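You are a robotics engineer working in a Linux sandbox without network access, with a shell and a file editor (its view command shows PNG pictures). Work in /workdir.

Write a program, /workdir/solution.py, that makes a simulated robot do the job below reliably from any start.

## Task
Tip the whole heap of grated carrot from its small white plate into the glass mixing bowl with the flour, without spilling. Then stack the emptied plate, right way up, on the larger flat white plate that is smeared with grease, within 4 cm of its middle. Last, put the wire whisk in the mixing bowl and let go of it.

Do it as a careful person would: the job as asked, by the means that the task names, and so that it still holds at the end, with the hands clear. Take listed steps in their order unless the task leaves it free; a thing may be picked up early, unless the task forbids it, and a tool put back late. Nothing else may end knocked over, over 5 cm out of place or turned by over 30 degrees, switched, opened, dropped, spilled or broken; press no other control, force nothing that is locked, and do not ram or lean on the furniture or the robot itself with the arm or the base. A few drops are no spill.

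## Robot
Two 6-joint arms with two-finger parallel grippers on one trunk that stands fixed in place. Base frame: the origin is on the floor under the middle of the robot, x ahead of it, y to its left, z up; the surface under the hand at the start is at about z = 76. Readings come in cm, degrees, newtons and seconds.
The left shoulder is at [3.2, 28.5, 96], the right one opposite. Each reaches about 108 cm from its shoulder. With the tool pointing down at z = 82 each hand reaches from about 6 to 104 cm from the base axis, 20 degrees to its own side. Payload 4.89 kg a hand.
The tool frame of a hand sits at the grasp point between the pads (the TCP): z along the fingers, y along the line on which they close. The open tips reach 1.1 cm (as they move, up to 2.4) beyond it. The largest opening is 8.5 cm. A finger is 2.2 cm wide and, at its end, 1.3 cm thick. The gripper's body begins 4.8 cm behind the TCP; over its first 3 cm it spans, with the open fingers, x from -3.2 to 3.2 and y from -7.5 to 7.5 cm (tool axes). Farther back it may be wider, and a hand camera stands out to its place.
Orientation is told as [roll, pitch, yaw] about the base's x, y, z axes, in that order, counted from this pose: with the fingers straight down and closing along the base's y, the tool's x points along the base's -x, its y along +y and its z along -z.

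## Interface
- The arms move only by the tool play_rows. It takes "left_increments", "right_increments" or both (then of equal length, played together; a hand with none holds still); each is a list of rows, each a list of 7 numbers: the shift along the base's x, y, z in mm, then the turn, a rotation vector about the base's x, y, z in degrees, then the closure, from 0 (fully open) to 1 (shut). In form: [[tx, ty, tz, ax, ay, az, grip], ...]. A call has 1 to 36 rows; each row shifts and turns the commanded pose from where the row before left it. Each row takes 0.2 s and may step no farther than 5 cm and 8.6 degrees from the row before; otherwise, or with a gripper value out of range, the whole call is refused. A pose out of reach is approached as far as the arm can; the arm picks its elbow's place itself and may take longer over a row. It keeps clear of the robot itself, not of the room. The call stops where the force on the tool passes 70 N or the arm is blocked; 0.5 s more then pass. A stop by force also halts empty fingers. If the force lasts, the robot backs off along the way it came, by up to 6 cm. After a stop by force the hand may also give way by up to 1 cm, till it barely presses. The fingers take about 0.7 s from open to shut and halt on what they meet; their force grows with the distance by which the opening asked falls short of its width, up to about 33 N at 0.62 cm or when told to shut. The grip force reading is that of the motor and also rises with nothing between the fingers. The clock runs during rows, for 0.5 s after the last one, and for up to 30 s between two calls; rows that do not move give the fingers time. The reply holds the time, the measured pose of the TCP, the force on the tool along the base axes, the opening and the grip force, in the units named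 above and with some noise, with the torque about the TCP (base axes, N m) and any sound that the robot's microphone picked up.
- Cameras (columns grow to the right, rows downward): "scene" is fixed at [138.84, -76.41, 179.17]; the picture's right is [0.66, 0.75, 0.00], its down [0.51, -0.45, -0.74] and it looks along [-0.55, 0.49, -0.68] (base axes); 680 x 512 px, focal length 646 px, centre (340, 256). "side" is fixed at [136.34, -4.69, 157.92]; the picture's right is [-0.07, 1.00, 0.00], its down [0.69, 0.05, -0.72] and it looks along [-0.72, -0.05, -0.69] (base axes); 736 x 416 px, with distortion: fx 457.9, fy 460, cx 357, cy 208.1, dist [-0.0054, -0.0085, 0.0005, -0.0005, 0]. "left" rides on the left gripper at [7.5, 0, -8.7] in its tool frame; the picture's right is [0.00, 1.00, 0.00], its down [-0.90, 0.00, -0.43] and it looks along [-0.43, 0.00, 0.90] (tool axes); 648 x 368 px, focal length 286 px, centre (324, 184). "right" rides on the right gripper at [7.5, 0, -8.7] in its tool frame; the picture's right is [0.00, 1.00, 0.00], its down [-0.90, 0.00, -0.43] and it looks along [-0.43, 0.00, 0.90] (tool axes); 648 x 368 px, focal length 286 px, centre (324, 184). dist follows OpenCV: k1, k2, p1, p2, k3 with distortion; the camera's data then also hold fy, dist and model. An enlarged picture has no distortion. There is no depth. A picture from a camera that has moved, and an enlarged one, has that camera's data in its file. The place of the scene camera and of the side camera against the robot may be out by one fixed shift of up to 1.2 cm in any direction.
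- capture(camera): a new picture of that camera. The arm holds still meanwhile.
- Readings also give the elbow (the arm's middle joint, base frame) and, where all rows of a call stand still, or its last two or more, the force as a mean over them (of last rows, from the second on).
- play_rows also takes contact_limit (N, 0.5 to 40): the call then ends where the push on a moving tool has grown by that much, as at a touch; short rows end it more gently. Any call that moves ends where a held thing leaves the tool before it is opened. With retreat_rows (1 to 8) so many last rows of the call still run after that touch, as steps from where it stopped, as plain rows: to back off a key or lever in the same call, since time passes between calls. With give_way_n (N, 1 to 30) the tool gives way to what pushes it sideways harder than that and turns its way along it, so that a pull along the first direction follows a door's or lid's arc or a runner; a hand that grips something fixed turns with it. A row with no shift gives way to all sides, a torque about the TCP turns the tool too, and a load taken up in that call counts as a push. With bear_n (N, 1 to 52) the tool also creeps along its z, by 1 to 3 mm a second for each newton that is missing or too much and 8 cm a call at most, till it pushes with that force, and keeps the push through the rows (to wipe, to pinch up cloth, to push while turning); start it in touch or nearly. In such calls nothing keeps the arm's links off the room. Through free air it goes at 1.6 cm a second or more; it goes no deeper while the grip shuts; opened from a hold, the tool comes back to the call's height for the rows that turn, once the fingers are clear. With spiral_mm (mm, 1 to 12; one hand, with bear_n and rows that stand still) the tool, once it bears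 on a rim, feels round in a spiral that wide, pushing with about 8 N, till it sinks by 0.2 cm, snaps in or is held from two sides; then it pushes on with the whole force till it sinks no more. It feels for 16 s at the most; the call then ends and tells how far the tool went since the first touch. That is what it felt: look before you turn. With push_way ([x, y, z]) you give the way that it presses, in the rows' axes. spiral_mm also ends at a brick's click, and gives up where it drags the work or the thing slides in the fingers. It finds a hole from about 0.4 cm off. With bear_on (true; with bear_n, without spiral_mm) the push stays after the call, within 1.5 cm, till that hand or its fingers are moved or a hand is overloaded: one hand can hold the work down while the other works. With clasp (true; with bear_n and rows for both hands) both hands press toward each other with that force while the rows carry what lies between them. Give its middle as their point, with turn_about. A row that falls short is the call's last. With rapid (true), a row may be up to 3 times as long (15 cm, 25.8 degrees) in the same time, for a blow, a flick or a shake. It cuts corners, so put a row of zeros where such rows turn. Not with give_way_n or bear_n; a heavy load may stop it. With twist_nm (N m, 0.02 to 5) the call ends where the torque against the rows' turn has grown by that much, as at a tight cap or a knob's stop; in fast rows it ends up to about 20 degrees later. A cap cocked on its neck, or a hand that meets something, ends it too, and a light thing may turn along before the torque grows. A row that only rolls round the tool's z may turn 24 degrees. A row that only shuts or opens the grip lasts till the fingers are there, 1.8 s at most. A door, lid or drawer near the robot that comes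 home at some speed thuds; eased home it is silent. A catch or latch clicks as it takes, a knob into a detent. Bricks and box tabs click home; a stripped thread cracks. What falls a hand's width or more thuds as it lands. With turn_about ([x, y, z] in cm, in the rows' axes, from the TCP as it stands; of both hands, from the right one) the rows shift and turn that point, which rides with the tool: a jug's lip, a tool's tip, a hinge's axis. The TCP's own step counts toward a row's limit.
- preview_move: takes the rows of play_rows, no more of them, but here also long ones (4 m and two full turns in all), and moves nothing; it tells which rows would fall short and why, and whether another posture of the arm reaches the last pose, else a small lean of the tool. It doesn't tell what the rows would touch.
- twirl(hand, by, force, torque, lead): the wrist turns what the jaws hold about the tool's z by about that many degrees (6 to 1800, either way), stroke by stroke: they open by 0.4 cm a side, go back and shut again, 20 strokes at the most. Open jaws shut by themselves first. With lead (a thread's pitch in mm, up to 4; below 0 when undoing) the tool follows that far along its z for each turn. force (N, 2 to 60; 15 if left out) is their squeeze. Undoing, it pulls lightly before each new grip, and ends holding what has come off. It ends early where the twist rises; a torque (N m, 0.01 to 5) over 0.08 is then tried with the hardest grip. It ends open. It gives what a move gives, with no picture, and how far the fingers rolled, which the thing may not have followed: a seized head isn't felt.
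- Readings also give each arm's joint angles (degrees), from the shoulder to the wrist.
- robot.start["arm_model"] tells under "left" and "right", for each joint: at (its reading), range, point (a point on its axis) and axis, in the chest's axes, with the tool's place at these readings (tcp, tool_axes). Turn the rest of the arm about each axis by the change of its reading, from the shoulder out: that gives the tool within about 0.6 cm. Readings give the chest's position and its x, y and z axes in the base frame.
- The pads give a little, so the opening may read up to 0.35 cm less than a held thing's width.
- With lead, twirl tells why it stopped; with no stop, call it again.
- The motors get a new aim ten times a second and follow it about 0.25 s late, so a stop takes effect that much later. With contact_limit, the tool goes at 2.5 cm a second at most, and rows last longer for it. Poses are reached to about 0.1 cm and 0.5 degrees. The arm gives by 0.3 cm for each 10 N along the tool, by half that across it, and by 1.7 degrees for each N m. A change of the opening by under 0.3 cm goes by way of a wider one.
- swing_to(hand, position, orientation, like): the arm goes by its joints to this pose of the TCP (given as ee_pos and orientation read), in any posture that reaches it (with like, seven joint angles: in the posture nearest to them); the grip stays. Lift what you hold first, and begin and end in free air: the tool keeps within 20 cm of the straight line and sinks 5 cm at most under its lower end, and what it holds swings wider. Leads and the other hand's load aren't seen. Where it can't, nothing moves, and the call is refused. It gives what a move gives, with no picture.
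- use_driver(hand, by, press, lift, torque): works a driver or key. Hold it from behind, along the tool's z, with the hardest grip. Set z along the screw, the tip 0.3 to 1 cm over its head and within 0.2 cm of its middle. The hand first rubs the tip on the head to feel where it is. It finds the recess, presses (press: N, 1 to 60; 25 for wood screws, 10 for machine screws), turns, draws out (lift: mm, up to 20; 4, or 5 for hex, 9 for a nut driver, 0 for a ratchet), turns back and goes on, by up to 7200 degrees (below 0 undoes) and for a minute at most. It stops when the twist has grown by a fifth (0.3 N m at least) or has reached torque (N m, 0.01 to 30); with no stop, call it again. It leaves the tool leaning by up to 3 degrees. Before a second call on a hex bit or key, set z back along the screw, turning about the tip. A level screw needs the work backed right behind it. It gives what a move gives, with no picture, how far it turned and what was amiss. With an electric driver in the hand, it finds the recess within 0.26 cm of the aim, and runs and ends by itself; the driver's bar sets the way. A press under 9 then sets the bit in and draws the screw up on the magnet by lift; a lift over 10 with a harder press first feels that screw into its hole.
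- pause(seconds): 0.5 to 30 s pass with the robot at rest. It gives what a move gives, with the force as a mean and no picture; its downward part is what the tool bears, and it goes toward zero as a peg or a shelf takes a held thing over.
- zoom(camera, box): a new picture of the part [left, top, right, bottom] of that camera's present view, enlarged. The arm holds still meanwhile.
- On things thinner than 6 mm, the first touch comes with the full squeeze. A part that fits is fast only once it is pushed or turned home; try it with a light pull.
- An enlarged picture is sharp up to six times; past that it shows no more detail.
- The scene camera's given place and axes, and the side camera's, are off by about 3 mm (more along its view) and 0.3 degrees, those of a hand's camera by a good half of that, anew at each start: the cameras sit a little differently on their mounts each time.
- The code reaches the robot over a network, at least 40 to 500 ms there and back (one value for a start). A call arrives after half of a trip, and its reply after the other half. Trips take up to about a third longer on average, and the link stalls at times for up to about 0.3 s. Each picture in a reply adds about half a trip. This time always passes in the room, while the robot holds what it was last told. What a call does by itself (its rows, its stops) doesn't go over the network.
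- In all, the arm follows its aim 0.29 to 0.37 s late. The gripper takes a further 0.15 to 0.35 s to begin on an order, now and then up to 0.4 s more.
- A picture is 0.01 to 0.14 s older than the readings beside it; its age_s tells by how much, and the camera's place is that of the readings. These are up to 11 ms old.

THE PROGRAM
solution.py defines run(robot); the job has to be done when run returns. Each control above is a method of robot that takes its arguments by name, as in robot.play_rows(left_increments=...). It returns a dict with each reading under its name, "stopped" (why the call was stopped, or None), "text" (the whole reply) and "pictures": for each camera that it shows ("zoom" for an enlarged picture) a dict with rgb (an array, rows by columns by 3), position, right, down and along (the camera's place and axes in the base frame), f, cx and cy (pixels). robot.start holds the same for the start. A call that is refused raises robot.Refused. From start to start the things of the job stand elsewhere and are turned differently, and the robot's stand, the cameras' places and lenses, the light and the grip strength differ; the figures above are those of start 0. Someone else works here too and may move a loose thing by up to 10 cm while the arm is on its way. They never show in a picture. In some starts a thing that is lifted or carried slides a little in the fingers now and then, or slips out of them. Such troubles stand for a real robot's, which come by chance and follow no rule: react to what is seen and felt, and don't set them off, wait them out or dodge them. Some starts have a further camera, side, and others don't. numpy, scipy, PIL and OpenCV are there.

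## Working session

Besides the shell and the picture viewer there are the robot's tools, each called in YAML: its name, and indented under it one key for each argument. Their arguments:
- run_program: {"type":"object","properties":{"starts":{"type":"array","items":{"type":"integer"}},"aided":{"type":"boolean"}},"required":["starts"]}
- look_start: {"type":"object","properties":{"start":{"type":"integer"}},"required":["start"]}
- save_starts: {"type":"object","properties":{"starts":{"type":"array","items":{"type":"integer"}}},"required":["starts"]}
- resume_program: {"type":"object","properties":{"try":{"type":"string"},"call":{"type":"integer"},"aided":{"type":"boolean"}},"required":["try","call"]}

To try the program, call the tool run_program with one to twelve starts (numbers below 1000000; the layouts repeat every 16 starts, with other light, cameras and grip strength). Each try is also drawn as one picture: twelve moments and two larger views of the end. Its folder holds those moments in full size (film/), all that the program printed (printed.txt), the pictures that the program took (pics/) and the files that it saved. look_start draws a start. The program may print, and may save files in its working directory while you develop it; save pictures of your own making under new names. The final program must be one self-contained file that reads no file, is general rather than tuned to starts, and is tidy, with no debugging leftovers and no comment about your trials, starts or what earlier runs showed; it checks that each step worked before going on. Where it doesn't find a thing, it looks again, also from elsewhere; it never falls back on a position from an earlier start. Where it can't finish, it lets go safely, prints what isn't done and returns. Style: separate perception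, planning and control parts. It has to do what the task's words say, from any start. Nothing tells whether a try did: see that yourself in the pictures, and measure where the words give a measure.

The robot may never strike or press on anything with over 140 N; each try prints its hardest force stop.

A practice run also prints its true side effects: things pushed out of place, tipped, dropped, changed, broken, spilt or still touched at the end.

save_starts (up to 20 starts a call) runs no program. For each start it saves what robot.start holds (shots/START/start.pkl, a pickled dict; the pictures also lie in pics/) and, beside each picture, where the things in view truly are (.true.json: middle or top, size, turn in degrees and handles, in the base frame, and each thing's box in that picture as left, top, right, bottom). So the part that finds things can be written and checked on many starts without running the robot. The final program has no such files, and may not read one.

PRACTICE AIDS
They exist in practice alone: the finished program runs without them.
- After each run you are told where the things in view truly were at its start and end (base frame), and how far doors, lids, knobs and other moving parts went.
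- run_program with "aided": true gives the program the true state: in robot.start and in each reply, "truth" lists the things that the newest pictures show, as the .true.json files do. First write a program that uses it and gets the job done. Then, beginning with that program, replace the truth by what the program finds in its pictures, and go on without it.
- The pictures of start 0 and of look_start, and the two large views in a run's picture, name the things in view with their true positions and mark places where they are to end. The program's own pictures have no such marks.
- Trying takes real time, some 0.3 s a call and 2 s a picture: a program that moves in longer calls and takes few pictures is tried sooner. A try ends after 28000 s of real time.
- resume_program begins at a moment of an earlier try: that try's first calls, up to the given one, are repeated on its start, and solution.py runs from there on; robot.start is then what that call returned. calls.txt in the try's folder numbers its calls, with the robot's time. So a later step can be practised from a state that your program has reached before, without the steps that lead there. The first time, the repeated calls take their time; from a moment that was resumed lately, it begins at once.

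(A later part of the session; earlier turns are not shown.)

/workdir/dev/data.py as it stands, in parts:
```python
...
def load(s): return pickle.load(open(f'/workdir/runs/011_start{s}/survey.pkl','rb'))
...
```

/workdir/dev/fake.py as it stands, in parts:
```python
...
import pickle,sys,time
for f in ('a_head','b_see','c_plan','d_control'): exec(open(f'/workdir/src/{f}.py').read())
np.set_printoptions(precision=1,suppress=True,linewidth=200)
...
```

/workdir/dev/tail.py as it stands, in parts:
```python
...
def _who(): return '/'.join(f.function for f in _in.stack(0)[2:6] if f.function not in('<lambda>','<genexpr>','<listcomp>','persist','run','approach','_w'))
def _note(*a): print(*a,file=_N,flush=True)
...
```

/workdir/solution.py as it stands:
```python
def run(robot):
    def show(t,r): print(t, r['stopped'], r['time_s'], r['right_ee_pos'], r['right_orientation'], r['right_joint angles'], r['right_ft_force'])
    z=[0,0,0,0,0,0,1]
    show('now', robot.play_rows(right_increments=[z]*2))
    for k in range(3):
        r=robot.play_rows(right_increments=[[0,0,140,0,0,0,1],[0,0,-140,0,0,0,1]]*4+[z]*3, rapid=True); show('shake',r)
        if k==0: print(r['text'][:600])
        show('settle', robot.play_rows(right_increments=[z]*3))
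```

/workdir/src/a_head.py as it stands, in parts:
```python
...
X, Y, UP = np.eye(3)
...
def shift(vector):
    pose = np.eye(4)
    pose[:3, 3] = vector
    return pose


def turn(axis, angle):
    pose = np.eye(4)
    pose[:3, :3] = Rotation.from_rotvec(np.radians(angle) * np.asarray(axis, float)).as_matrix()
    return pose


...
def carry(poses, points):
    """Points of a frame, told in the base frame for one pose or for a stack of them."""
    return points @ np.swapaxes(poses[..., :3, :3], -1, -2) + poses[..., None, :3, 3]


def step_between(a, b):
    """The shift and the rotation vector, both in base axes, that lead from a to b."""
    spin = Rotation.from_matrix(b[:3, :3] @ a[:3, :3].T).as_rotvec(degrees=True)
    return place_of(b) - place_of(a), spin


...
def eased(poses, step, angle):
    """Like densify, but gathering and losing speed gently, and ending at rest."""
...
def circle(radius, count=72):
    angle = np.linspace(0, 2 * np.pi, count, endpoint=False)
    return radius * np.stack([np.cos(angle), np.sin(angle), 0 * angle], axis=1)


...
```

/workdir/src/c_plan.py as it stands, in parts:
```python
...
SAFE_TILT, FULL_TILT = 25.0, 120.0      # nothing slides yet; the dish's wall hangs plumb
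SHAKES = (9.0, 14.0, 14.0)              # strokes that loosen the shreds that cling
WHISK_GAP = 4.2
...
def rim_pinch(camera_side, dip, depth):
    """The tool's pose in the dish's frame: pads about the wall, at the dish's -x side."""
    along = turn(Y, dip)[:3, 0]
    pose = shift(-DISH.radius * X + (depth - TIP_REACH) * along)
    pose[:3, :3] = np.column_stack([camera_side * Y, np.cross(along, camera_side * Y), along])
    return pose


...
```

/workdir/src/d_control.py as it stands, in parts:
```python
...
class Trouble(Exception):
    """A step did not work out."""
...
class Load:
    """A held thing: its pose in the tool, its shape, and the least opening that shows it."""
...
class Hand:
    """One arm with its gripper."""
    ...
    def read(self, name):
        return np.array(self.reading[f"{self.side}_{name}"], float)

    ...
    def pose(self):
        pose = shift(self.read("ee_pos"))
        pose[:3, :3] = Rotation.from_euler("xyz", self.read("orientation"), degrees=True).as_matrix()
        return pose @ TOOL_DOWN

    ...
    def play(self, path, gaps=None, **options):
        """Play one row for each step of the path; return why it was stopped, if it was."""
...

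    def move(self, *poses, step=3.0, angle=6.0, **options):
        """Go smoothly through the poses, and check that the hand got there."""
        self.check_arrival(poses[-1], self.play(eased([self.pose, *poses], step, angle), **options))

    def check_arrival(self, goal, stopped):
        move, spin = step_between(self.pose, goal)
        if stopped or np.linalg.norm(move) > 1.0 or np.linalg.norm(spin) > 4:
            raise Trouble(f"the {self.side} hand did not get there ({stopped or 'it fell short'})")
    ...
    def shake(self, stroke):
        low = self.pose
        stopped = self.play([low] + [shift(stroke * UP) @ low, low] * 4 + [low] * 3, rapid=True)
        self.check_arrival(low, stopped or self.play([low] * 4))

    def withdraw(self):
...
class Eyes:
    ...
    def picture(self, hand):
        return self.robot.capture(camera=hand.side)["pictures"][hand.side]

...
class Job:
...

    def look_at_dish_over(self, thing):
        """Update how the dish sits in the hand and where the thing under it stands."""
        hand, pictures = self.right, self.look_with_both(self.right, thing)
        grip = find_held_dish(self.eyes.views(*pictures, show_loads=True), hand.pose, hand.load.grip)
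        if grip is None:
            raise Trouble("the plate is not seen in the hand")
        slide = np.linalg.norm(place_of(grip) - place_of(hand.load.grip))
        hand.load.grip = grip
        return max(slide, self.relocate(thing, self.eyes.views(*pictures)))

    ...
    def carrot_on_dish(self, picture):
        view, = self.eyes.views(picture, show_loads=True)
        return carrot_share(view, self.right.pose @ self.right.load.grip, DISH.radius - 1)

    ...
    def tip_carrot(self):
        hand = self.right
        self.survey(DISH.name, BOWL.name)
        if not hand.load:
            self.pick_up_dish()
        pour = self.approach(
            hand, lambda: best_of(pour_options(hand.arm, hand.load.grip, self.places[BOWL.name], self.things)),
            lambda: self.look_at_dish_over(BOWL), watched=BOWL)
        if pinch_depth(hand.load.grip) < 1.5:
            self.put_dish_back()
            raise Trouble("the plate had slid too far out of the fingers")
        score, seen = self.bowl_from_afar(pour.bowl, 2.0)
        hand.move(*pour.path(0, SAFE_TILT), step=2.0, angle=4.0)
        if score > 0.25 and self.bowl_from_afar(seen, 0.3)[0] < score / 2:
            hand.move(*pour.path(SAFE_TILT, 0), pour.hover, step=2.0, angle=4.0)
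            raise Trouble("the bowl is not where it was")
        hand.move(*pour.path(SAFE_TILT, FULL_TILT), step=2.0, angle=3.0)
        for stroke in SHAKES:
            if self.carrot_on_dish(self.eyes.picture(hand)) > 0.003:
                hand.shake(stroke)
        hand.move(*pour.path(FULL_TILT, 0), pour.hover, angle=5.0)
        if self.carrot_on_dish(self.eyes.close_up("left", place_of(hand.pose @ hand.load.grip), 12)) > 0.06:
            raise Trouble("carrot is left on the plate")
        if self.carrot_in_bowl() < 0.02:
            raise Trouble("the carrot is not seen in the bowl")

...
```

```bash
cd /workdir; ls runs/022_start23/pics | grep png | tr '\n' ' '; cat > dev/tiles.py <<'EOF'
import glob,cv2,numpy as np,sys
tiles=[]
for d in sorted(glob.glob(f'/workdir/runs/{sys.argv[1]}_start*'),key=lambda d:int(d.split('start')[-1])):
    fs=sorted(glob.glob(d+'/pics/*.png')); names=[f.split('/')[-1] for f in fs]
    ks=[i for i in range(1,len(names)-2) if all('zoom' in n for n in names[i:i+3]) and 'right' in names[i-1] and 'right' in names[i+3]]
    tiles.append((d.split('start')[-1],fs[ks[-1]],fs[-1]))
def sheet(k,n,name):
    a=[cv2.putText(cv2.resize(cv2.imread(t[k]),(n,n),interpolation=cv2.INTER_AREA),t[0],(5,20),0,0.7,(0,0,255),2) for t in tiles]
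    a+=[0*a[0]]*(-len(a)%4); cv2.imwrite('/workdir/tmp/'+name,np.vstack([np.hstack(a[i:i+4]) for i in range(0,len(a),4)]))
sheet(1,300,'left.png'); sheet(2,380,'end.png')
EOF
python3 dev/tiles.py 022
```

```text
000_left.png 000_right.png 000_scene.png 000_side.png 002_right.png 004_left.png 007_right.png 009_left.png 012_right.png 014_left.png 021_right.png 026_right.png 036_right.png 037_zoom.png 041_zoom.png 044_zoom.png 048_right.png 052_right.png 056_right.png 062_zoom.png 063_zoom.png 064_zoom.png 069_right.png 070_zoom.png 075_right.png 076_zoom.png 082_right.png 083_zoom.png 087_zoom.png 089_zoom.png 094_left.png 104_left.png 105_zoom.png 110_left.png 111_zoom.png 121_left.png 122_zoom.png 
```

View /workdir/tmp/left.png

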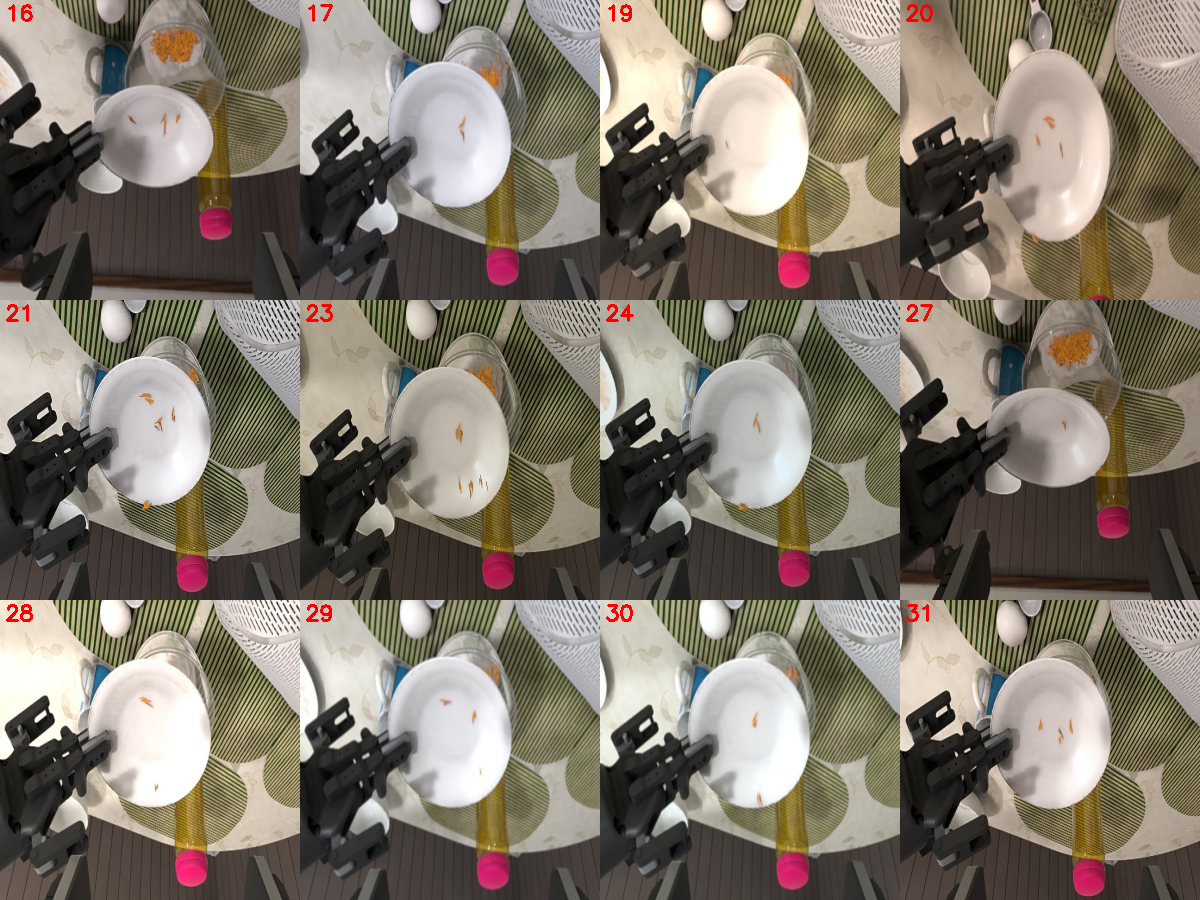

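View /workdir/tmp/end.png

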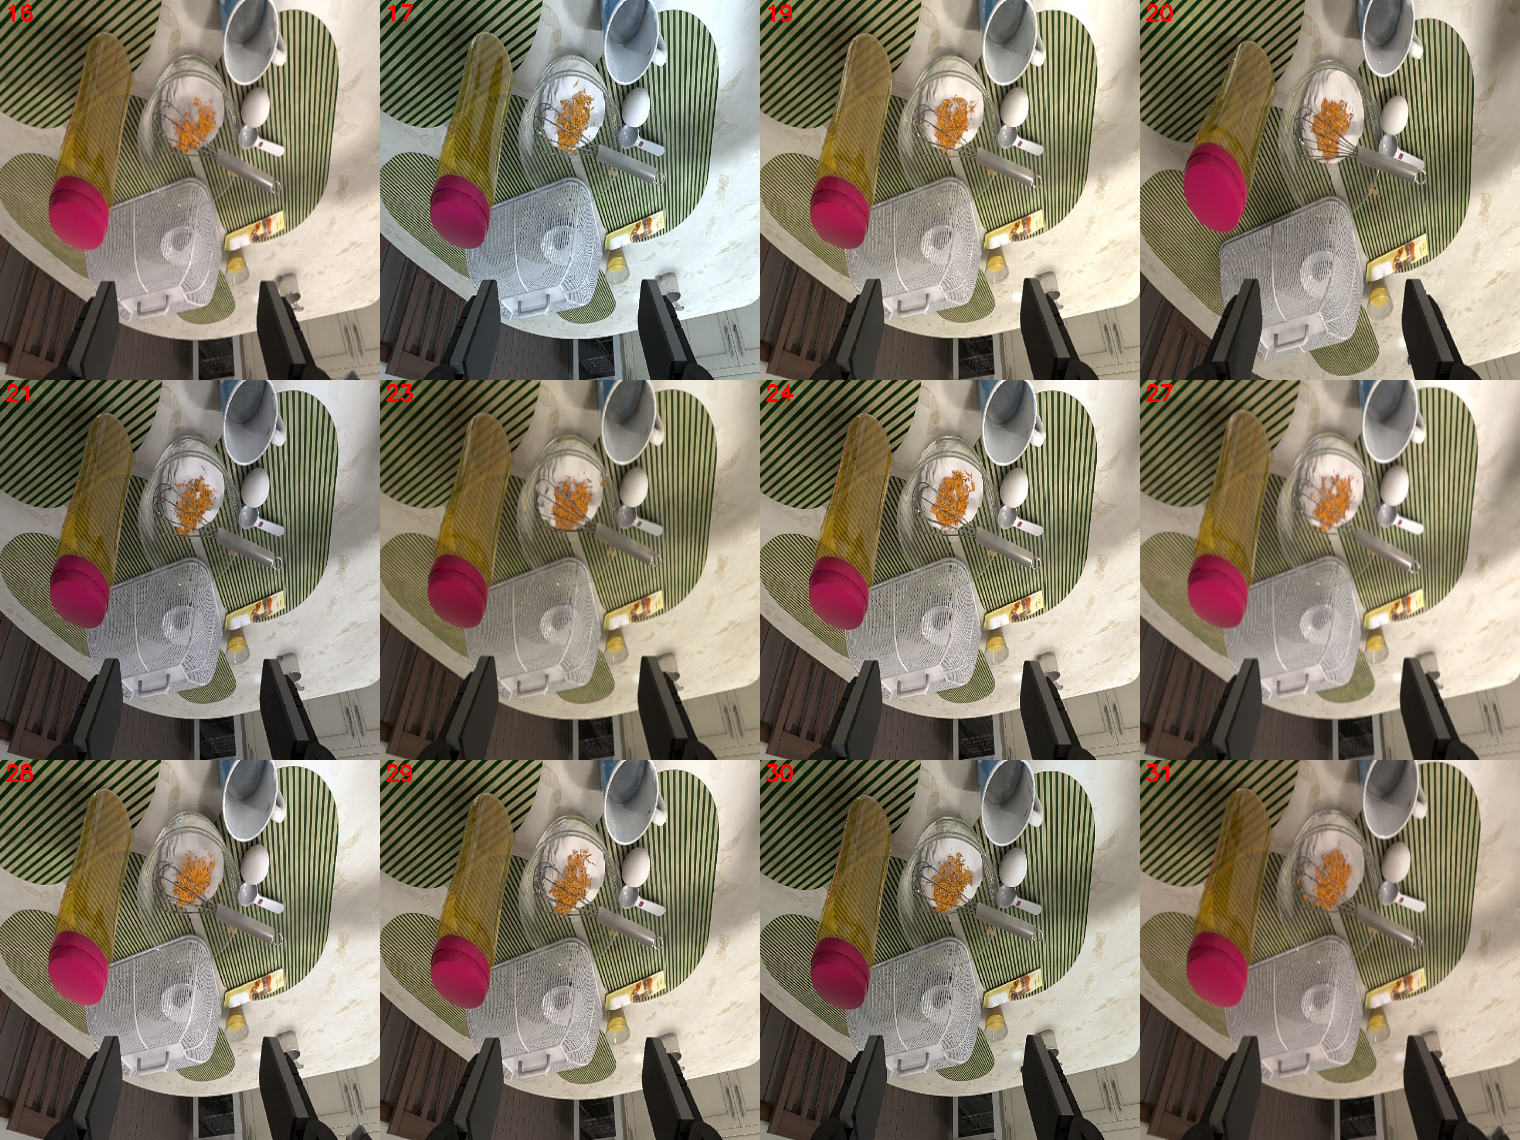

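```bash
cd /workdir; cat > dev/shake_tail.py <<'EOF'

def run(robot):
    import pickle
    st=pickle.load(open('/workdir/shots/0/start.pkl','rb'))
    robot.start={**st,**{k:v for k,v in robot.start.items() if k!='pictures'}}
    job=Job(robot); hand=job.right; hand.gap=0
    grip=min((np.linalg.inv(rim_pinch(s,HELD_DIP,2.8)) for s in(-1,1)),key=lambda g:abs((hand.pose@g)[2,2]+0.5)+ (0 if (hand.pose@g)[2,3]<hand.pose[2,3] else 0.3))
    hand.load=Load(DISH.name,grip,DISH_BALLS,0.15)
    def share(): return round(job.carrot_on_dish(job.eyes.picture(hand)),4)
    def geo():
        D=hand.pose@grip; n=D[:3,2]; axis=np.cross(UP,n); axis/=np.linalg.norm(axis); rim=carry(D,circle(8.45)); return D,axis,rim[rim[:,2].argmin()]
    def tilt(d,up=0,back=0):
        D,axis,lip=geo(); P=shift(lip+up*UP-back*np.cross(axis,UP))@turn(axis,d)@shift(-lip)@hand.pose
        hand.play(eased([hand.pose,P],2,4)); D,axis,lip=geo(); print('tilt',round(np.degrees(np.arccos(D[2,2]))),'lip',lip.round(1),share())
    def shake(path,tag=''):
        t=hand.reading['time_s']; s=hand.play(path,rapid=True); print('  shake',tag,s,round(hand.reading['time_s']-t,1),share())
    def vert(a,n=4,rest=0):
        low=hand.pose; return [low]+([shift(a*UP)@low]+[low]*(1+rest))*n+[low]*3
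    tilt(0)
    TEST
EOF
mk(){ python3 - "$1" <<'EOF'
import sys
s=''.join(open(f'/workdir/src/{f}.py').read() for f in('a_head','b_see','c_plan','d_control'))+open('/workdir/dev/shake_tail.py').read().replace('TEST',sys.argv[1])
open('/workdir/solution.py','w').write(s)
EOF
}; declare -f mk > dev/mk.sh; mk "for k in range(8): shake(vert(14.9))"; sed -n 30,38p runs/022_start23/calls.txt | tr '\n' ';'; sed -n 30,38p runs/022_start21/calls.txt | tr '\n' ';'
```

```text
30 82.0 s play_rows;31 82.1 s zoom;32 86.1 s play_rows;33 86.1 s zoom;34 91.3 s play_rows;35 96.0 s play_rows;36 96.1 s capture;37 99.1 s play_rows;38 100.4 s play_rows;30 81.6 s play_rows;31 81.7 s zoom;32 85.7 s play_rows;33 85.8 s zoom;34 91.2 s play_rows;35 96.0 s play_rows;36 96.0 s capture;37 99.1 s play_rows;38 100.5 s play_rows;
```

resume_program:
  try: "022_start23"
  call: 35

```text
start 23: the program ran to its end; ended at 122 s after 18 calls; force stops 0; side effects: carrot plate tipped; carrot plate is still touched; picture: runs/024_start23/film.png
truly, at the start (base frame, cm): plate middle [90.9, -16.7, 77.6], turned -90.0 degrees; glass mixing bowl middle [93.3, 2.5, 80.5], turned -90.0 degrees; used side plate middle [48.1, -9.4, 77.0], turned -165.0 degrees; whisk middle [79.4, 21.2, 77.9], turned -11.0 degrees
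truly, at the end (base frame, cm): plate middle [92.9, 2.9, 92.0], turned 162.0 degrees; glass mixing bowl middle [93.3, 2.5, 80.5], turned -90.0 degrees; used side plate middle [48.1, -9.4, 77.0], turned -165.0 degrees; whisk middle [79.4, 21.2, 77.9], turned -11.0 degrees; mug middle [78.8, -4.0, 80.4], turned 134.0 degrees; egg middle [80.4, 7.1, 78.3], turned -86.0 degrees; bottle cap middle [105.2, -8.8, 97.0], turned -90.0 degrees; oil bottle middle [105.2, -8.9, 86.8], turned -90.0 degrees; measuring spoon middle [79.6, 14.7, 77.1], turned 131.0 degrees; striped place mat middle [79.5, 21.3, 76.1], turned -90.0 degrees; striped place mat middle [113.0, 16.6, 76.1], turned -90.0 degrees; striped place mat middle [111.2, -22.2, 76.1], turned -3.0 degrees; cereal bowl middle [74.5, -33.5, 79.4], turned -90.0 degrees; tub lid middle [93.7, 43.8, 81.6], turned -90.0 degrees; baking powder packet middle [86.8, 37.8, 77.1], turned -89.0 degrees; saucer middle [108.9, 30.3, 77.5], turned -90.0 degrees
tilt 123 lip [91.7  6.2 85.2] 0.0162
  shake  None 3.0 0.0086
  shake  None 3.1 0.0049
  shake  None 3.1 0.0014
  shake  None 3.1 0.0013
  shake  None 3.1 0.0008
  shake  None 3.0 0.0013
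  shake  None 3.1 0.0021
  shake  None 3.1 0.0034
```

```bash
cd /workdir; cat > dev/strip.py <<'EOF'
import glob,cv2,numpy as np,sys
fs=[f for a in sys.argv[1:] for f in sorted(glob.glob(a))]
a=[cv2.resize(cv2.imread(f),(432,245),interpolation=cv2.INTER_AREA) for f in fs]
a+=[0*a[0]]*(-len(a)%3); cv2.imwrite('/workdir/tmp/strip.png',np.vstack([np.hstack(a[i:i+3]) for i in range(0,len(a),3)])); print([f.split('/')[-1] for f in fs])
EOF
python3 dev/strip.py 'runs/022_start23/pics/0[45][862]_right.png' 'runs/024_start23/pics/*_right.png'
```

```text
['048_right.png', '052_right.png', '056_right.png', '051_right.png', '053_right.png', '056_right.png', '058_right.png', '061_right.png', '063_right.png', '066_right.png', '068_right.png', '071_right.png']
```

View /workdir/tmp/strip.png

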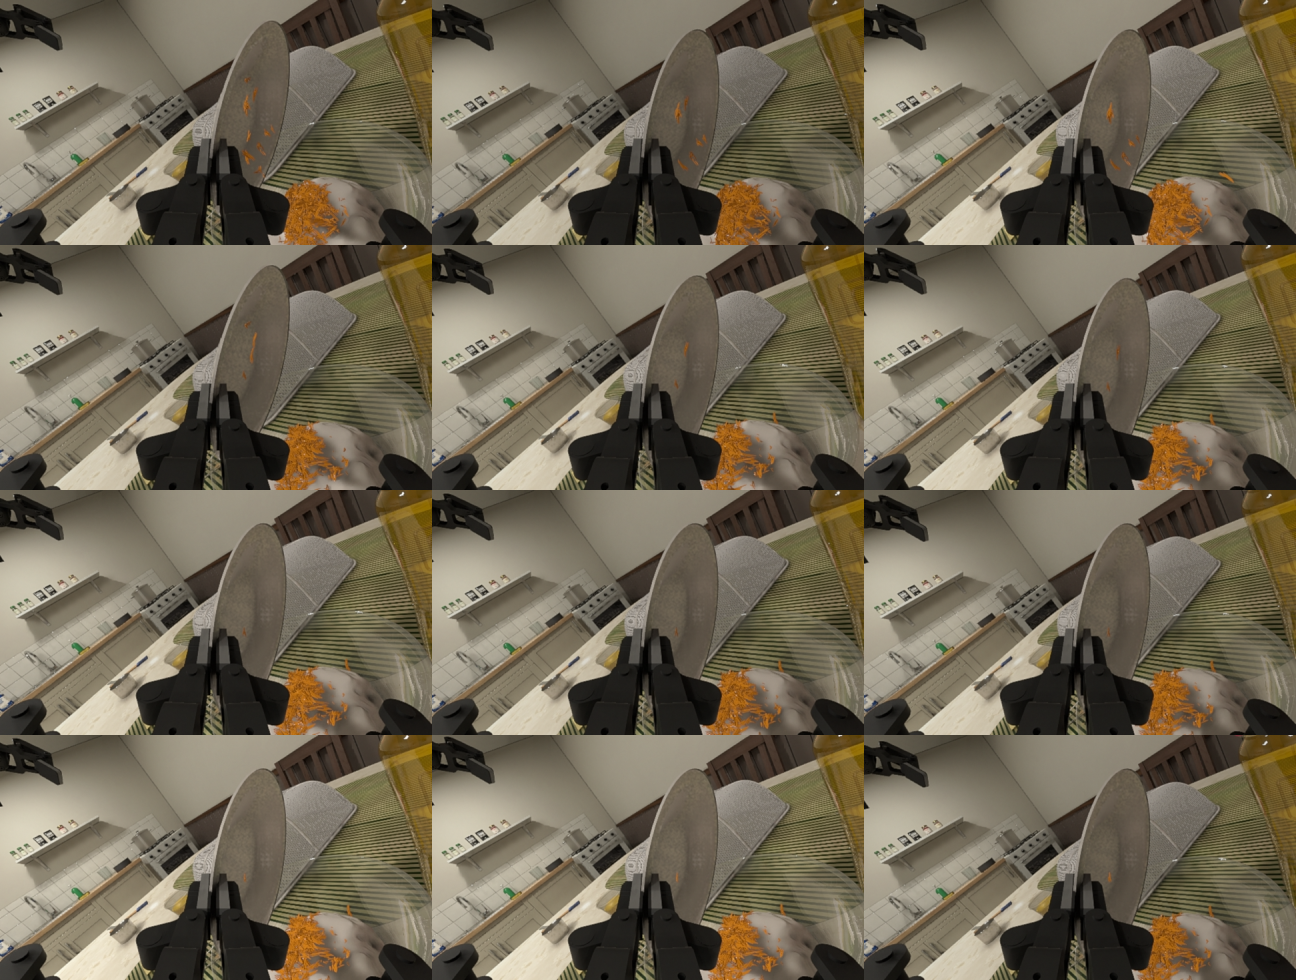

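```bash
cd /workdir; source dev/mk.sh; mk "for k in range(4): shake(vert(14.9))
    tilt(25,2,2)
    for k in range(4): shake(vert(14.9))"
```

```text
(no output)
```

resume_program:
  try: "022_start21"
  call: 35

```text
start 21: the program ran to its end; ended at 125 s after 20 calls; force stops 0; side effects: carrot plate tipped; carrot plate is still touched; picture: runs/025_start21/film.png
truly, at the start (base frame, cm): plate middle [90.9, -21.8, 77.6], turned -90.0 degrees; glass mixing bowl middle [93.3, -2.5, 80.5], turned -90.0 degrees; used side plate middle [47.6, -6.7, 77.0], turned 23.0 degrees; whisk middle [79.4, 16.2, 77.9], turned -11.0 degrees
truly, at the end (base frame, cm): plate middle [93.3, -2.6, 92.5], turned 149.0 degrees; glass mixing bowl middle [93.3, -2.5, 80.5], turned -90.0 degrees; used side plate middle [47.6, -6.7, 77.0], turned 23.0 degrees; whisk middle [79.4, 16.2, 77.9], turned -11.0 degrees; mug middle [78.8, -9.0, 80.4], turned 134.0 degrees; bottle cap middle [105.2, -13.9, 97.0], turned -90.0 degrees; egg middle [80.4, 2.1, 78.3], turned -87.0 degrees; oil bottle middle [105.2, -13.9, 86.8], turned -90.0 degrees; measuring spoon middle [79.6, 9.7, 77.1], turned 131.0 degrees; striped place mat middle [79.5, 16.3, 76.1], turned -90.0 degrees; striped place mat middle [111.2, -27.2, 76.1], turned -3.0 degrees; striped place mat middle [113.0, 11.6, 76.1], turned -90.0 degrees; cereal bowl middle [74.8, -40.1, 79.4], turned -89.0 degrees; tub lid middle [93.7, 38.8, 81.6], turned -90.0 degrees; baking powder packet middle [86.8, 32.7, 77.1], turned -89.0 degrees; saucer middle [108.9, 25.2, 77.5], turned -90.0 degrees
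tilt 121 lip [91.4  1.3 84.9] 0.0044
  shake  None 3.2 0.0033
  shake  None 3.2 0.0001
  shake  None 3.1 0.0006
  shake  None 3.2 0.0008
tilt 146 lip [90.5  3.  87. ] 0.001
  shake  None 3.1 0.0005
  shake  None 3.2 0.0006
  shake  None 3.1 0.0002
  shake  None 3.1 0.001
```

```bash
cd /workdir; python3 - <<'EOF'
import cv2,numpy as np
a=cv2.imread('runs/022_start23/pics/037_zoom.png'); b=cv2.imread('runs/022_start23/pics/062_zoom.png'); c=cv2.imread('runs/022_start23/pics/064_zoom.png'); print(a.shape,b.shape,c.shape)
def crop(im,cx,cy,r): h,w=im.shape[:2]; x,y,r=int(cx*w),int(cy*h),int(r*w); return cv2.resize(im[max(0,y-r):y+r,max(0,x-r):x+r],(500,500),interpolation=cv2.INTER_CUBIC)
cv2.imwrite('tmp/heap.png',np.hstack([crop(a,.5,.5,.3),crop(b,.5,.5,.3),crop(c,.5,.5,.35)]))
EOF
```

```text
(368, 648, 3) (368, 648, 3) (512, 680, 3)
```

View /workdir/tmp/heap.png

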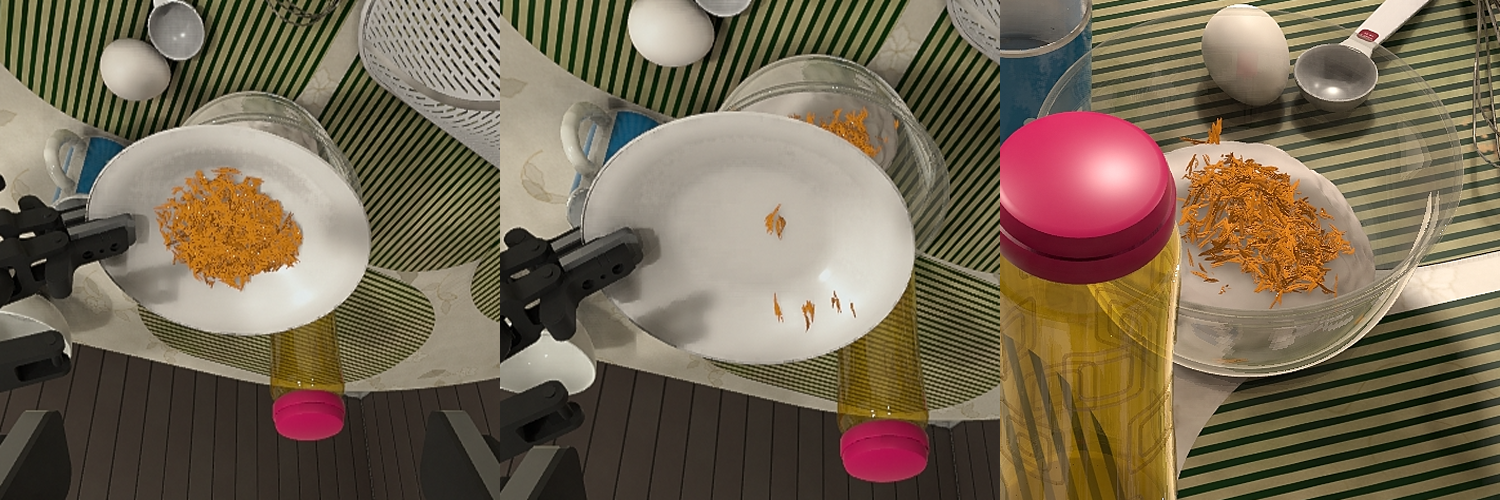

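```bash
cd /workdir; cat > dev/sub.py <<'EOF'
def sub(path, old, new):
    path='/workdir/'+path; s=open(path).read(); assert s.count(old)==1,(path,old,s.count(old)); open(path,'w').write(s.replace(old,new))
EOF
cd dev; python3 - <<'EOF'
from sub import sub
sub('src/c_plan.py','SHAKES = (9.0, 14.0, 14.0)              #','SHAKES = (9.0,) + (14.5,) * 6           #')
sub('src/d_control.py','''        stopped = self.play([low] + [shift(stroke * UP) @ low, low] * 4 + [low] * 3, rapid=True)
        self.check_arrival(low, stopped or self.play([low] * 4))
''','''        if self.play([low] + [shift(stroke * UP) @ low, low] * 4 + [low] * 3, rapid=True):
            raise Trouble("the shaking was stopped")
''')
sub('src/d_control.py','''    def move(self, *poses, step=3.0, angle=6.0, **options):
        """Go smoothly through the poses, and check that the hand got there."""
        self.check_arrival(poses[-1], self.play(eased([self.pose, *poses], step, angle), **options))

    def check_arrival(self, goal, stopped):
        move, spin = step_between(self.pose, goal)
        if stopped or np.linalg.norm(move) > 1.0 or''','''    def move(self, *poses, step=3.0, angle=6.0, within=1.0, **options):
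        """Go smoothly through the poses, and check that the hand got there."""
        stopped = self.play(eased([self.pose, *poses], step, angle), **options)
        self.check_arrival(poses[-1], stopped, within)

    def check_arrival(self, goal, stopped, within=1.0):
        move, spin = step_between(self.pose, goal)
        if stopped or np.linalg.norm(move) > within or''')
sub('src/d_control.py','''            if self.carrot_on_dish(self.eyes.picture(hand)) > 0.003:
                hand.shake(stroke)
        hand.move(*pour.path(FULL_TILT, 0), pour.hover, angle=5.0)
''','''            if self.carrot_on_dish(self.eyes.picture(hand)) < 0.003:
                break
            hand.shake(stroke)
        hand.move(*pour.path(FULL_TILT, 0), pour.hover, angle=5.0, within=2.5)
''')
sub('dev/tail.py','''def run(robot):''','''_pl=Hand.play; _last={}
def _p(s,*a,**k):
    try: return _pl(s,*a,**k)
    finally:
        n={'carrot plate':'plate','whisk':'whisk'}.get(s.load.name) if s.load else None
        t={t['name']:t for t in s.reading.get('truth') or []}.get(n)
        if t:
            p=carry(np.linalg.inv(s.pose),np.array([t['centre']]))[0]
            if np.linalg.norm(p-_last.get(n,0))>0.35: _note('sits',n,s.reading['time_s'],_who(),np.round(p,1)); _last[n]=p
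Hand.play=_p
def run(robot):''')
EOF
cd ..; cat src/a_head.py src/b_see.py src/c_plan.py src/d_control.py dev/tail.py > solution.py; python3 dev/fake.py 2 9 | cut -c1-230
```

```text
## 2 5 -5 (51.9, -17.1) The job is done.
   off 0.0 True {'slack': (16.4, ['travel', 'park', 'pick_up_whisk']), 'arms': (6.7, ['travel', 'approach', 'stack_dish']), 'obst': (2.3, ['take', 'pick_up_dish', 'tip_carrot'])} calls 62 144s cpu 7
## 9 0 5 (51.2, 3.6) The job is done.
   off 0.0 True {'slack': (20.6, ['tip_carrot', 'persist', 'run']), 'arms': (8.0, ['travel', 'approach', 'stack_dish']), 'obst': (2.3, ['feel', 'pick_up_dish', 'tip_carrot'])} calls 62 143s cpu 5
```

run_program:
  starts: [16,18,22,25,26,1004,1005,2011,3007,4013,5000,6001]
  aided: true

```text
start 16: the program ran to its end; ended at 250 s after 109 calls; force stops 0; side effects: none; picture: runs/026_start16/film.png
truly, at the start (base frame, cm): plate middle [90.9, -26.7, 77.6], turned -90.0 degrees; glass mixing bowl middle [93.3, -7.5, 80.5], turned -90.0 degrees; used side plate middle [47.2, -23.0, 77.0], turned -136.0 degrees; whisk middle [79.4, 11.2, 77.9], turned -11.0 degrees
truly, at the end (base frame, cm): plate middle [47.1, -23.0, 78.1], turned -152.0 degrees; glass mixing bowl middle [92.7, -8.1, 80.5], turned -96.0 degrees; used side plate middle [47.2, -23.0, 77.0], turned -136.0 degrees; whisk middle [88.4, -5.7, 84.3], turned -30.0 degrees; cereal bowl middle [74.5, -43.5, 79.4], turned -90.0 degrees
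The job is done.

start 18: the program ran to its end; ended at 256 s after 102 calls; force stops 0; side effects: none; picture: runs/026_start18/film.png
truly, at the start (base frame, cm): plate middle [95.9, -26.8, 77.6], turned -90.0 degrees; glass mixing bowl middle [98.3, -7.5, 80.5], turned -90.0 degrees; used side plate middle [51.9, -17.1, 77.0], turned -165.0 degrees; whisk middle [84.4, 11.2, 77.9], turned -11.0 degrees
truly, at the end (base frame, cm): plate middle [51.9, -17.2, 78.1], turned -101.0 degrees; glass mixing bowl middle [98.2, -7.6, 80.5], turned -90.0 degrees; used side plate middle [51.9, -17.1, 77.0], turned -165.0 degrees; whisk middle [93.9, -5.3, 84.4], turned -29.0 degrees; cereal bowl middle [79.5, -43.5, 79.4], turned -90.0 degrees
The job is done.

start 22: the program ran to its end; ended at 240 s after 101 calls; force stops 0; side effects: none; picture: runs/026_start22/film.png
truly, at the start (base frame, cm): plate middle [95.9, -16.8, 77.6], turned -90.0 degrees; glass mixing bowl middle [98.3, 2.5, 80.5], turned -90.0 degrees; used side plate middle [58.4, -12.9, 77.0], turned -171.0 degrees; whisk middle [84.4, 21.2, 77.9], turned -11.0 degrees
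truly, at the end (base frame, cm): plate middle [58.7, -12.8, 78.1], turned -89.0 degrees; glass mixing bowl middle [98.2, 2.4, 80.5], turned -90.0 degrees; used side plate middle [58.4, -12.9, 77.0], turned -171.0 degrees; whisk middle [93.7, 4.1, 84.4], turned -23.0 degrees; cereal bowl middle [79.5, -33.5, 79.4], turned -90.0 degrees
The job is done.

start 25: the program ran to its end; ended at 249 s after 102 calls; force stops 0; side effects: none; picture: runs/026_start25/film.png
truly, at the start (base frame, cm): plate middle [90.9, -16.7, 77.6], turned -90.0 degrees; glass mixing bowl middle [93.3, 2.5, 80.5], turned -90.0 degrees; used side plate middle [51.2, 3.6, 77.0], turned 80.0 degrees; whisk middle [79.4, 21.2, 77.9], turned -11.0 degrees
truly, at the end (base frame, cm): plate middle [51.4, 3.5, 78.1], turned -91.0 degrees; glass mixing bowl middle [93.3, 2.4, 80.5], turned -90.0 degrees; used side plate middle [51.2, 3.6, 77.0], turned 80.0 degrees; whisk middle [88.8, 4.5, 84.4], turned -25.0 degrees; cereal bowl middle [74.5, -33.5, 79.4], turned -90.0 degrees
The job is done.

start 26: the program ran to its end; ended at 371 s after 144 calls; force stops 0; side effects: none; picture: runs/026_start26/film.png
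truly, at the start (base frame, cm): plate middle [85.9, -21.8, 77.6], turned -90.0 degrees; glass mixing bowl middle [88.3, -2.5, 80.5], turned -90.0 degrees; used side plate middle [40.5, -16.9, 77.0], turned 151.0 degrees; whisk middle [74.4, 16.2, 77.9], turned -11.0 degrees
truly, at the end (base frame, cm): plate middle [40.1, -17.0, 78.1], turned -140.0 degrees; glass mixing bowl middle [88.2, -2.6, 80.5], turned -90.0 degrees; used side plate middle [40.5, -16.9, 77.0], turned 151.0 degrees; whisk middle [83.8, -0.3, 84.2], turned -28.0 degrees; cereal bowl middle [69.5, -38.5, 79.4], turned -90.0 degrees
Trying to tip the carrot into the bowl: the plate had slid too far out of the fingers.
Trying to tip the carrot into the bowl: the carrot plate slipped out of the fingers.
Trying to stack the emptied plate: there is no free way for the left hand.
The job is done.

start 1004: the program ran to its end; ended at 249 s after 97 calls; force stops 0; side effects: none; picture: runs/026_start1004/film.png
truly, at the start (base frame, cm): plate middle [95.9, -21.8, 77.6], turned -90.0 degrees; glass mixing bowl middle [98.3, -2.5, 80.5], turned -90.0 degrees; used side plate middle [51.9, -12.3, 77.0], turned 52.0 degrees; whisk middle [84.4, 16.2, 77.9], turned -11.0 degrees
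truly, at the end (base frame, cm): plate middle [52.3, -12.3, 78.1], turned -103.0 degrees; glass mixing bowl middle [98.3, -2.6, 80.5], turned -90.0 degrees; used side plate middle [51.9, -12.3, 77.0], turned 52.0 degrees; whisk middle [93.8, -0.5, 84.1], turned -26.0 degrees; cereal bowl middle [79.5, -38.5, 79.4], turned -90.0 degrees
The job is done.

start 1005: the program ran to its end; ended at 241 s after 101 calls; force stops 0; side effects: none; picture: runs/026_start1005/film.png
truly, at the start (base frame, cm): plate middle [90.9, -21.8, 77.6], turned -90.0 degrees; glass mixing bowl middle [93.3, -2.5, 80.5], turned -90.0 degrees; used side plate middle [52.3, -20.2, 77.0], turned 152.0 degrees; whisk middle [79.4, 16.2, 77.9], turned -11.0 degrees
truly, at the end (base frame, cm): plate middle [52.4, -20.3, 78.1], turned -107.0 degrees; glass mixing bowl middle [93.2, -2.6, 80.5], turned -90.0 degrees; used side plate middle [52.3, -20.2, 77.0], turned 152.0 degrees; whisk middle [88.8, -0.3, 84.4], turned -27.0 degrees; cereal bowl middle [74.5, -38.5, 79.4], turned -90.0 degrees
The job is done.

start 2011: the program ran to its end; ended at 250 s after 102 calls; force stops 0; side effects: none; picture: runs/026_start2011/film.png
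truly, at the start (base frame, cm): plate middle [90.9, -26.7, 77.6], turned -90.0 degrees; glass mixing bowl middle [93.3, -7.5, 80.5], turned -90.0 degrees; used side plate middle [48.4, -21.0, 77.0], turned -95.0 degrees; whisk middle [79.4, 11.2, 77.9], turned -11.0 degrees
truly, at the end (base frame, cm): plate middle [48.4, -21.0, 78.1], turned -111.0 degrees; glass mixing bowl middle [93.2, -7.5, 80.5], turned -90.0 degrees; used side plate middle [48.4, -21.0, 77.0], turned -95.0 degrees; whisk middle [88.9, -5.2, 84.4], turned -30.0 degrees; cereal bowl middle [74.5, -43.5, 79.4], turned -90.0 degrees
The job is done.

start 3007: the program ran to its end; ended at 238 s after 90 calls; force stops 0; side effects: none; picture: runs/026_start3007/film.png
truly, at the start (base frame, cm): plate middle [90.9, -26.7, 77.6], turned -90.0 degrees; glass mixing bowl middle [93.3, -7.5, 80.5], turned -90.0 degrees; used side plate middle [51.3, -11.8, 77.0], turned 3.0 degrees; whisk middle [79.4, 11.2, 77.9], turned -11.0 degrees
truly, at the end (base frame, cm): plate middle [51.4, -11.8, 78.1], turned -91.0 degrees; glass mixing bowl middle [93.2, -7.5, 80.5], turned -90.0 degrees; used side plate middle [51.3, -11.8, 77.0], turned 3.0 degrees; whisk middle [88.8, -5.4, 84.4], turned -30.0 degrees; cereal bowl middle [74.5, -43.5, 79.4], turned -90.0 degrees
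The job is done.

start 4013: the program ran to its end; ended at 339 s after 135 calls; force stops 0; side effects: carrot plate was dropped, not set down; picture: runs/026_start4013/film.png
truly, at the start (base frame, cm): plate middle [90.9, -21.8, 77.6], turned -90.0 degrees; glass mixing bowl middle [93.3, -2.5, 80.5], turned -90.0 degrees; used side plate middle [52.3, -20.2, 77.0], turned 152.0 degrees; whisk middle [79.4, 16.2, 77.9], turned -11.0 degrees; cereal bowl middle [74.5, -38.5, 79.4], turned -90.0 degrees; mug middle [78.8, -9.0, 80.4], turned 134.0 degrees
truly, at the end (base frame, cm): plate middle [89.7, -18.3, 77.6], turned -110.0 degrees; glass mixing bowl middle [94.0, 1.9, 80.5], turned -113.0 degrees; used side plate middle [52.3, -20.2, 77.0], turned 152.0 degrees; whisk middle [79.4, 16.2, 77.9], turned -11.0 degrees; cereal bowl middle [74.5, -38.5, 79.4], turned -90.0 degrees
Trying to tip the carrot into the bowl: the carrot plate slipped out of the fingers.
Trying to tip the carrot into the bowl: the carrot plate is no longer in sight.
Trying to tip the carrot into the bowl: the carrot plate is no longer in sight.
Trying to tip the carrot into the bowl: the carrot plate is no longer in sight.
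Trying to tip the carrot into the bowl: the carrot plate is no longer in sight.
Trying to tip the carrot into the bowl: the carrot plate is no longer in sight.
Not done: tip the carrot into the bowl; stack the emptied plate; put the whisk in the bowl.

start 5000: the program ran to its end; ended at 252 s after 101 calls; force stops 0; side effects: none; picture: runs/026_start5000/film.png
truly, at the start (base frame, cm): plate middle [90.9, -21.8, 77.6], turned -90.0 degrees; glass mixing bowl middle [93.3, -2.5, 80.5], turned -90.0 degrees; used side plate middle [51.3, -18.8, 77.0], turned -5.0 degrees; whisk middle [79.4, 16.2, 77.9], turned -11.0 degrees
truly, at the end (base frame, cm): plate middle [51.5, -18.9, 78.1], turned -106.0 degrees; glass mixing bowl middle [93.2, -2.6, 80.5], turned -90.0 degrees; used side plate middle [51.3, -18.8, 77.0], turned -5.0 degrees; whisk middle [88.9, -0.1, 84.4], turned -27.0 degrees; cereal bowl middle [74.5, -38.5, 79.4], turned -90.0 degrees
The job is done.

start 6001: the program ran to its end; ended at 329 s after 129 calls; force stops 0; side effects: none; picture: runs/026_start6001/film.png
truly, at the start (base frame, cm): plate middle [90.9, -16.8, 77.6], turned -90.0 degrees; glass mixing bowl middle [93.3, 2.5, 80.5], turned -90.0 degrees; used side plate middle [47.5, -8.9, 77.0], turned 129.0 degrees; whisk middle [79.4, 21.2, 77.9], turned -11.0 degrees; cereal bowl middle [74.5, -33.5, 79.4], turned -90.0 degrees
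truly, at the end (base frame, cm): plate middle [47.5, -9.1, 78.1], turned -123.0 degrees; glass mixing bowl middle [93.2, 2.4, 80.5], turned -90.0 degrees; used side plate middle [47.5, -8.9, 77.0], turned 129.0 degrees; whisk middle [88.7, 4.3, 84.4], turned -25.0 degrees; cereal bowl middle [74.5, -33.5, 79.4], turned -90.0 degrees
Trying to tip the carrot into the bowl: the carrot plate slipped out of the fingers.
The job is done.
```

```bash
cd /workdir; for s in 4013 16 26 6001; do echo "## $s"; grep -E '^(sits|take|held|carrot|feel withdraw False left [1-9]|round carrot)' runs/026_start$s/notes.txt | sed -e 's/\/tip_carrot//; s/look_at_dish_over/ladO/' | awk '/^carrot/{printf "%s ",$2; next}{print}' | cut -c1-150; done; for s in 18 22 25 1004 1005 2011 3007 5000; do echo "## $s $(grep '^carrot' runs/026_start$s/notes.txt | cut -d' ' -f2 | tr '\n' ' ') sits: $(grep '^sits' runs/026_start$s/notes.txt | cut -d' ' -f2,3,5- | tr '\n' ' ')"; done
```

```text
## 4013
round carrot_plate search/survey 0.50 0.27 0.24 0.18
round carrot_plate relocate/pick_up_dish 0.41 0.11 0.14 0.08
round carrot_plate confirm/pick_up_dish 0.25 0.12 1.38 0.10
sits plate 76.4 move/take/_t/pick_up_dish [ 0.1 -1.9 10.1]
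take carrot plate 0.5
round carrot_plate search/survey 0.42 0.27 0.22 0.20
round carrot_plate relocate/pick_up_dish 0.30 0.22 none
round carrot_plate search/survey 0.42 0.27 0.24 0.20
round carrot_plate relocate/pick_up_dish 0.29 0.22 none
round carrot_plate search/survey 0.43 0.26 0.22 0.20
round carrot_plate relocate/pick_up_dish 0.30 0.22 none
round carrot_plate search/survey 0.42 0.27 0.14 0.20
round carrot_plate relocate/pick_up_dish 0.30 0.22 none
round carrot_plate search/survey 0.42 0.27 0.24 0.20
round carrot_plate relocate/pick_up_dish 0.30 0.21 none
## 16
round carrot_plate search/survey 0.49 0.28 0.14 -0.42
round carrot_plate relocate/pick_up_dish 0.49 0.11 -0.20 -0.08
round carrot_plate confirm/pick_up_dish 0.41 0.12 -0.20 0.02
sits plate 62.7 move/take/_t/pick_up_dish [-0.1  3.3  7.7]
take carrot plate 0.34
sits plate 71.2 move/travel [0.1 3.2 8.1]
held ladO depth 2.2 change [0.1 0.4 0.4] err [-0.2  0.1 -0.1] tilt 4/4
sits plate 92.7 move [-0.3  3.3  8. ]
0.0159 0.0154 sits plate 98.7 shake [-1.2  3.3  8. ]
0.0144 sits plate 101.6 shake [-1.7  3.4  8. ]
0.0128 sits plate 104.6 shake [-3.1  3.4  7.6]
0.0140 sits plate 107.6 shake [-3.9  3.3  7.4]
0.0135 sits plate 110.6 shake [-4.5  3.3  7.1]
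0.0071 0.0139 0.1222 0.1249 sits plate 131.2 move/travel/stack_dish [-4.6  3.2  7.5]
held ladO/stack_dish depth 2.6 change [-3.3  0.3 -2. ] err [-1.  -0.2  1.3] tilt 15/20
held ladO/stack_dish depth 1.1 change [-0.9 -0.3  1.5] err [0.  0.2 0. ] tilt 10/9
held ladO/stack_dish depth 1.1 change [0.1 0.1 0. ] err [-0.1 -0.  -0. ] tilt 3/4
round carrot_plate stack_dish 0.45 0.09 -0.14 0.26
sits whisk 198.2 move/take/_t/pick_up_whisk [-6.  -0.   5.3]
take whisk 1.84
## 26
round carrot_plate search/survey 0.38 0.23 0.08 -0.34
round carrot_plate relocate/pick_up_dish 0.50 0.11 -0.48 -0.02
round carrot_plate confirm/pick_up_dish 0.42 0.11 -0.70 -0.14
sits plate 65.0 move/take/_t/pick_up_dish [0.1 3.3 7.9]
take carrot plate 0.37
sits plate 73.1 move/travel [0.1 3.2 8.6]
held ladO depth 1.3 change [0.  0.3 1.2] err [ 0.1  0.2 -0.5] tilt 4/4
round carrot_plate relocate/pick_up_dish 0.50 0.17 -0.44 -0.02
round carrot_plate confirm/pick_up_dish 0.38 0.13 -0.88 -0.14
take carrot plate 0.0
round carrot_plate search/survey 0.35 0.23 0.14 -0.42
round carrot_plate relocate/pick_up_dish 0.48 0.17 -0.42 -0.08
round carrot_plate confirm/pick_up_dish 0.31 0.10 -0.76 0.06
sits plate 205.1 move/take/_t/pick_up_dish [0.  3.1 8.2]
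take carrot plate 0.4
held ladO depth 1.8 change [-0.1  0.3  0.8] err [ 0.1  0.1 -0.4] tilt 3/4
sits plate 235.7 move [-0.6  3.3  8.5]
0.0044 0.0023 sits plate 246.0 move [-1.4  3.2  8.5]
0.0006 0.0386 0.0281 sits plate 261.3 move/travel/stack_dish [-1.2  3.1  9.1]
held ladO/stack_dish depth 0.6 change [-0.9 -0.1  1.1] err [-0.1  0.1 -0.7] tilt 8/6
sits plate 278.2 feel/_f/set_dish_down/stack_dish [-1.3  3.5  9.4]
round carrot_plate stack_dish 0.34 0.10 -0.22 0.24
sits whisk 316.5 move/take/_t/pick_up_whisk [-6.4 -0.   4.3]
take whisk 1.84
## 6001
round carrot_plate search/survey 0.51 0.11 -0.10 0.12
round carrot_plate relocate/pick_up_dish 0.43 0.09 -0.00 0.24
round carrot_plate confirm/pick_up_dish 0.27 0.11 1.36 0.26
take carrot plate 0.01
round carrot_plate search/survey 0.51 0.11 -0.12 0.02
round carrot_plate relocate/pick_up_dish 0.40 0.16 0.00 0.24
round carrot_plate confirm/pick_up_dish 0.27 0.14 1.42 0.22
sits plate 141.2 move/take/_t/pick_up_dish [-0.4  3.1  7.7]
take carrot plate 0.44
held ladO depth 2.7 change [-0.2  0.4 -0.2] err [-0.2 -0.1  0.1] tilt 4/2
sits plate 173.1 move [-2.8  3.4  6.2]
0.0269 0.0069 0.0041 sits plate 183.5 shake [-3.2  3.4  6.3]
0.0038 sits plate 187.0 shake [-4.   3.4  6.4]
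0.0030 0.0355 0.0625 0.1529 held ladO/stack_dish depth 2.4 change [-3.1  0.2 -1.2] err [-0.2 -0.   0.1] tilt 20/20
held ladO/stack_dish depth 2.3 change [-0.  -0.   0.1] err [-0.2  0.   0.1] tilt 4/5
round carrot_plate stack_dish 0.49 0.08 -0.00 0.14
sits whisk 273.3 move/take/_t/pick_up_whisk [-6.4 -0.1  4.6]
take whisk 1.86
## 18 0.0212 0.0157 0.0143 0.0150 0.0163 0.0138 0.0144 0.0081 0.1369 0.1402  sits: plate 67.7 [0.3 3.3 7.5] whisk 199.3 [-6.8  0.   6.7] 
## 22 0.0154 0.0166 0.0178 0.0170 0.0179 0.0179 0.0135 0.0027 0.0101 0.1687  sits: plate 66.1 [-0.   3.3  7.7] whisk 188.9 [-6.6 -0.   5.6] 
## 25 0.0686 0.0277 0.0220 0.0156 0.0168 0.0157 0.0153 0.0047 0.0002 0.1311  sits: plate 70.6 [-0.   3.3  7.6] whisk 194.8 [-6.6  0.   4.5] 
## 1004 0.0114 0.0127 0.0057 0.0030 0.0011 0.0022 0.0346 0.1474  sits: plate 70.9 [-0.1  3.2  7.4] plate 90.8 [-0.1  3.3  8.2] plate 108.3 [-1.1  3.4  8. ] plate 153.0 [-1.4  3.3  8.3] whisk 193.7 [-5.8  0.1  5.8] whisk 206.3 [-5.6  0.1  6.1] whisk 221.8 [-5.4 -0.   6.6] 
## 1005 0.0551 0.0375 0.0299 0.0291 0.0271 0.0265 0.0261 0.0056 0.0146 0.1307  sits: plate 64.8 [0.4 3.2 7.4] whisk 187.8 [-5.9  0.1  4.9] 
## 2011 0.0258 0.0183 0.0030 0.0033 0.0032 0.0033 0.0037 0.0001 0.0154 0.1560  sits: plate 69.1 [-0.1  3.2  7.6] whisk 192.7 [-6.  0.  5.] 
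## 3007 0.0054 0.0011 0.0000 0.1169 0.1681  sits: plate 73.4 [-0.3  3.3  7.4] whisk 183.0 [-5.9  0.   5. ] 
## 5000 0.0230 0.0184 0.0089 0.0085 0.0078 0.0062 0.0050 0.0042 0.0000 0.1377  sits: plate 67.3 [-0.2  3.2  7.7] whisk 196.3 [-6.3 -0.   4.3] 
```

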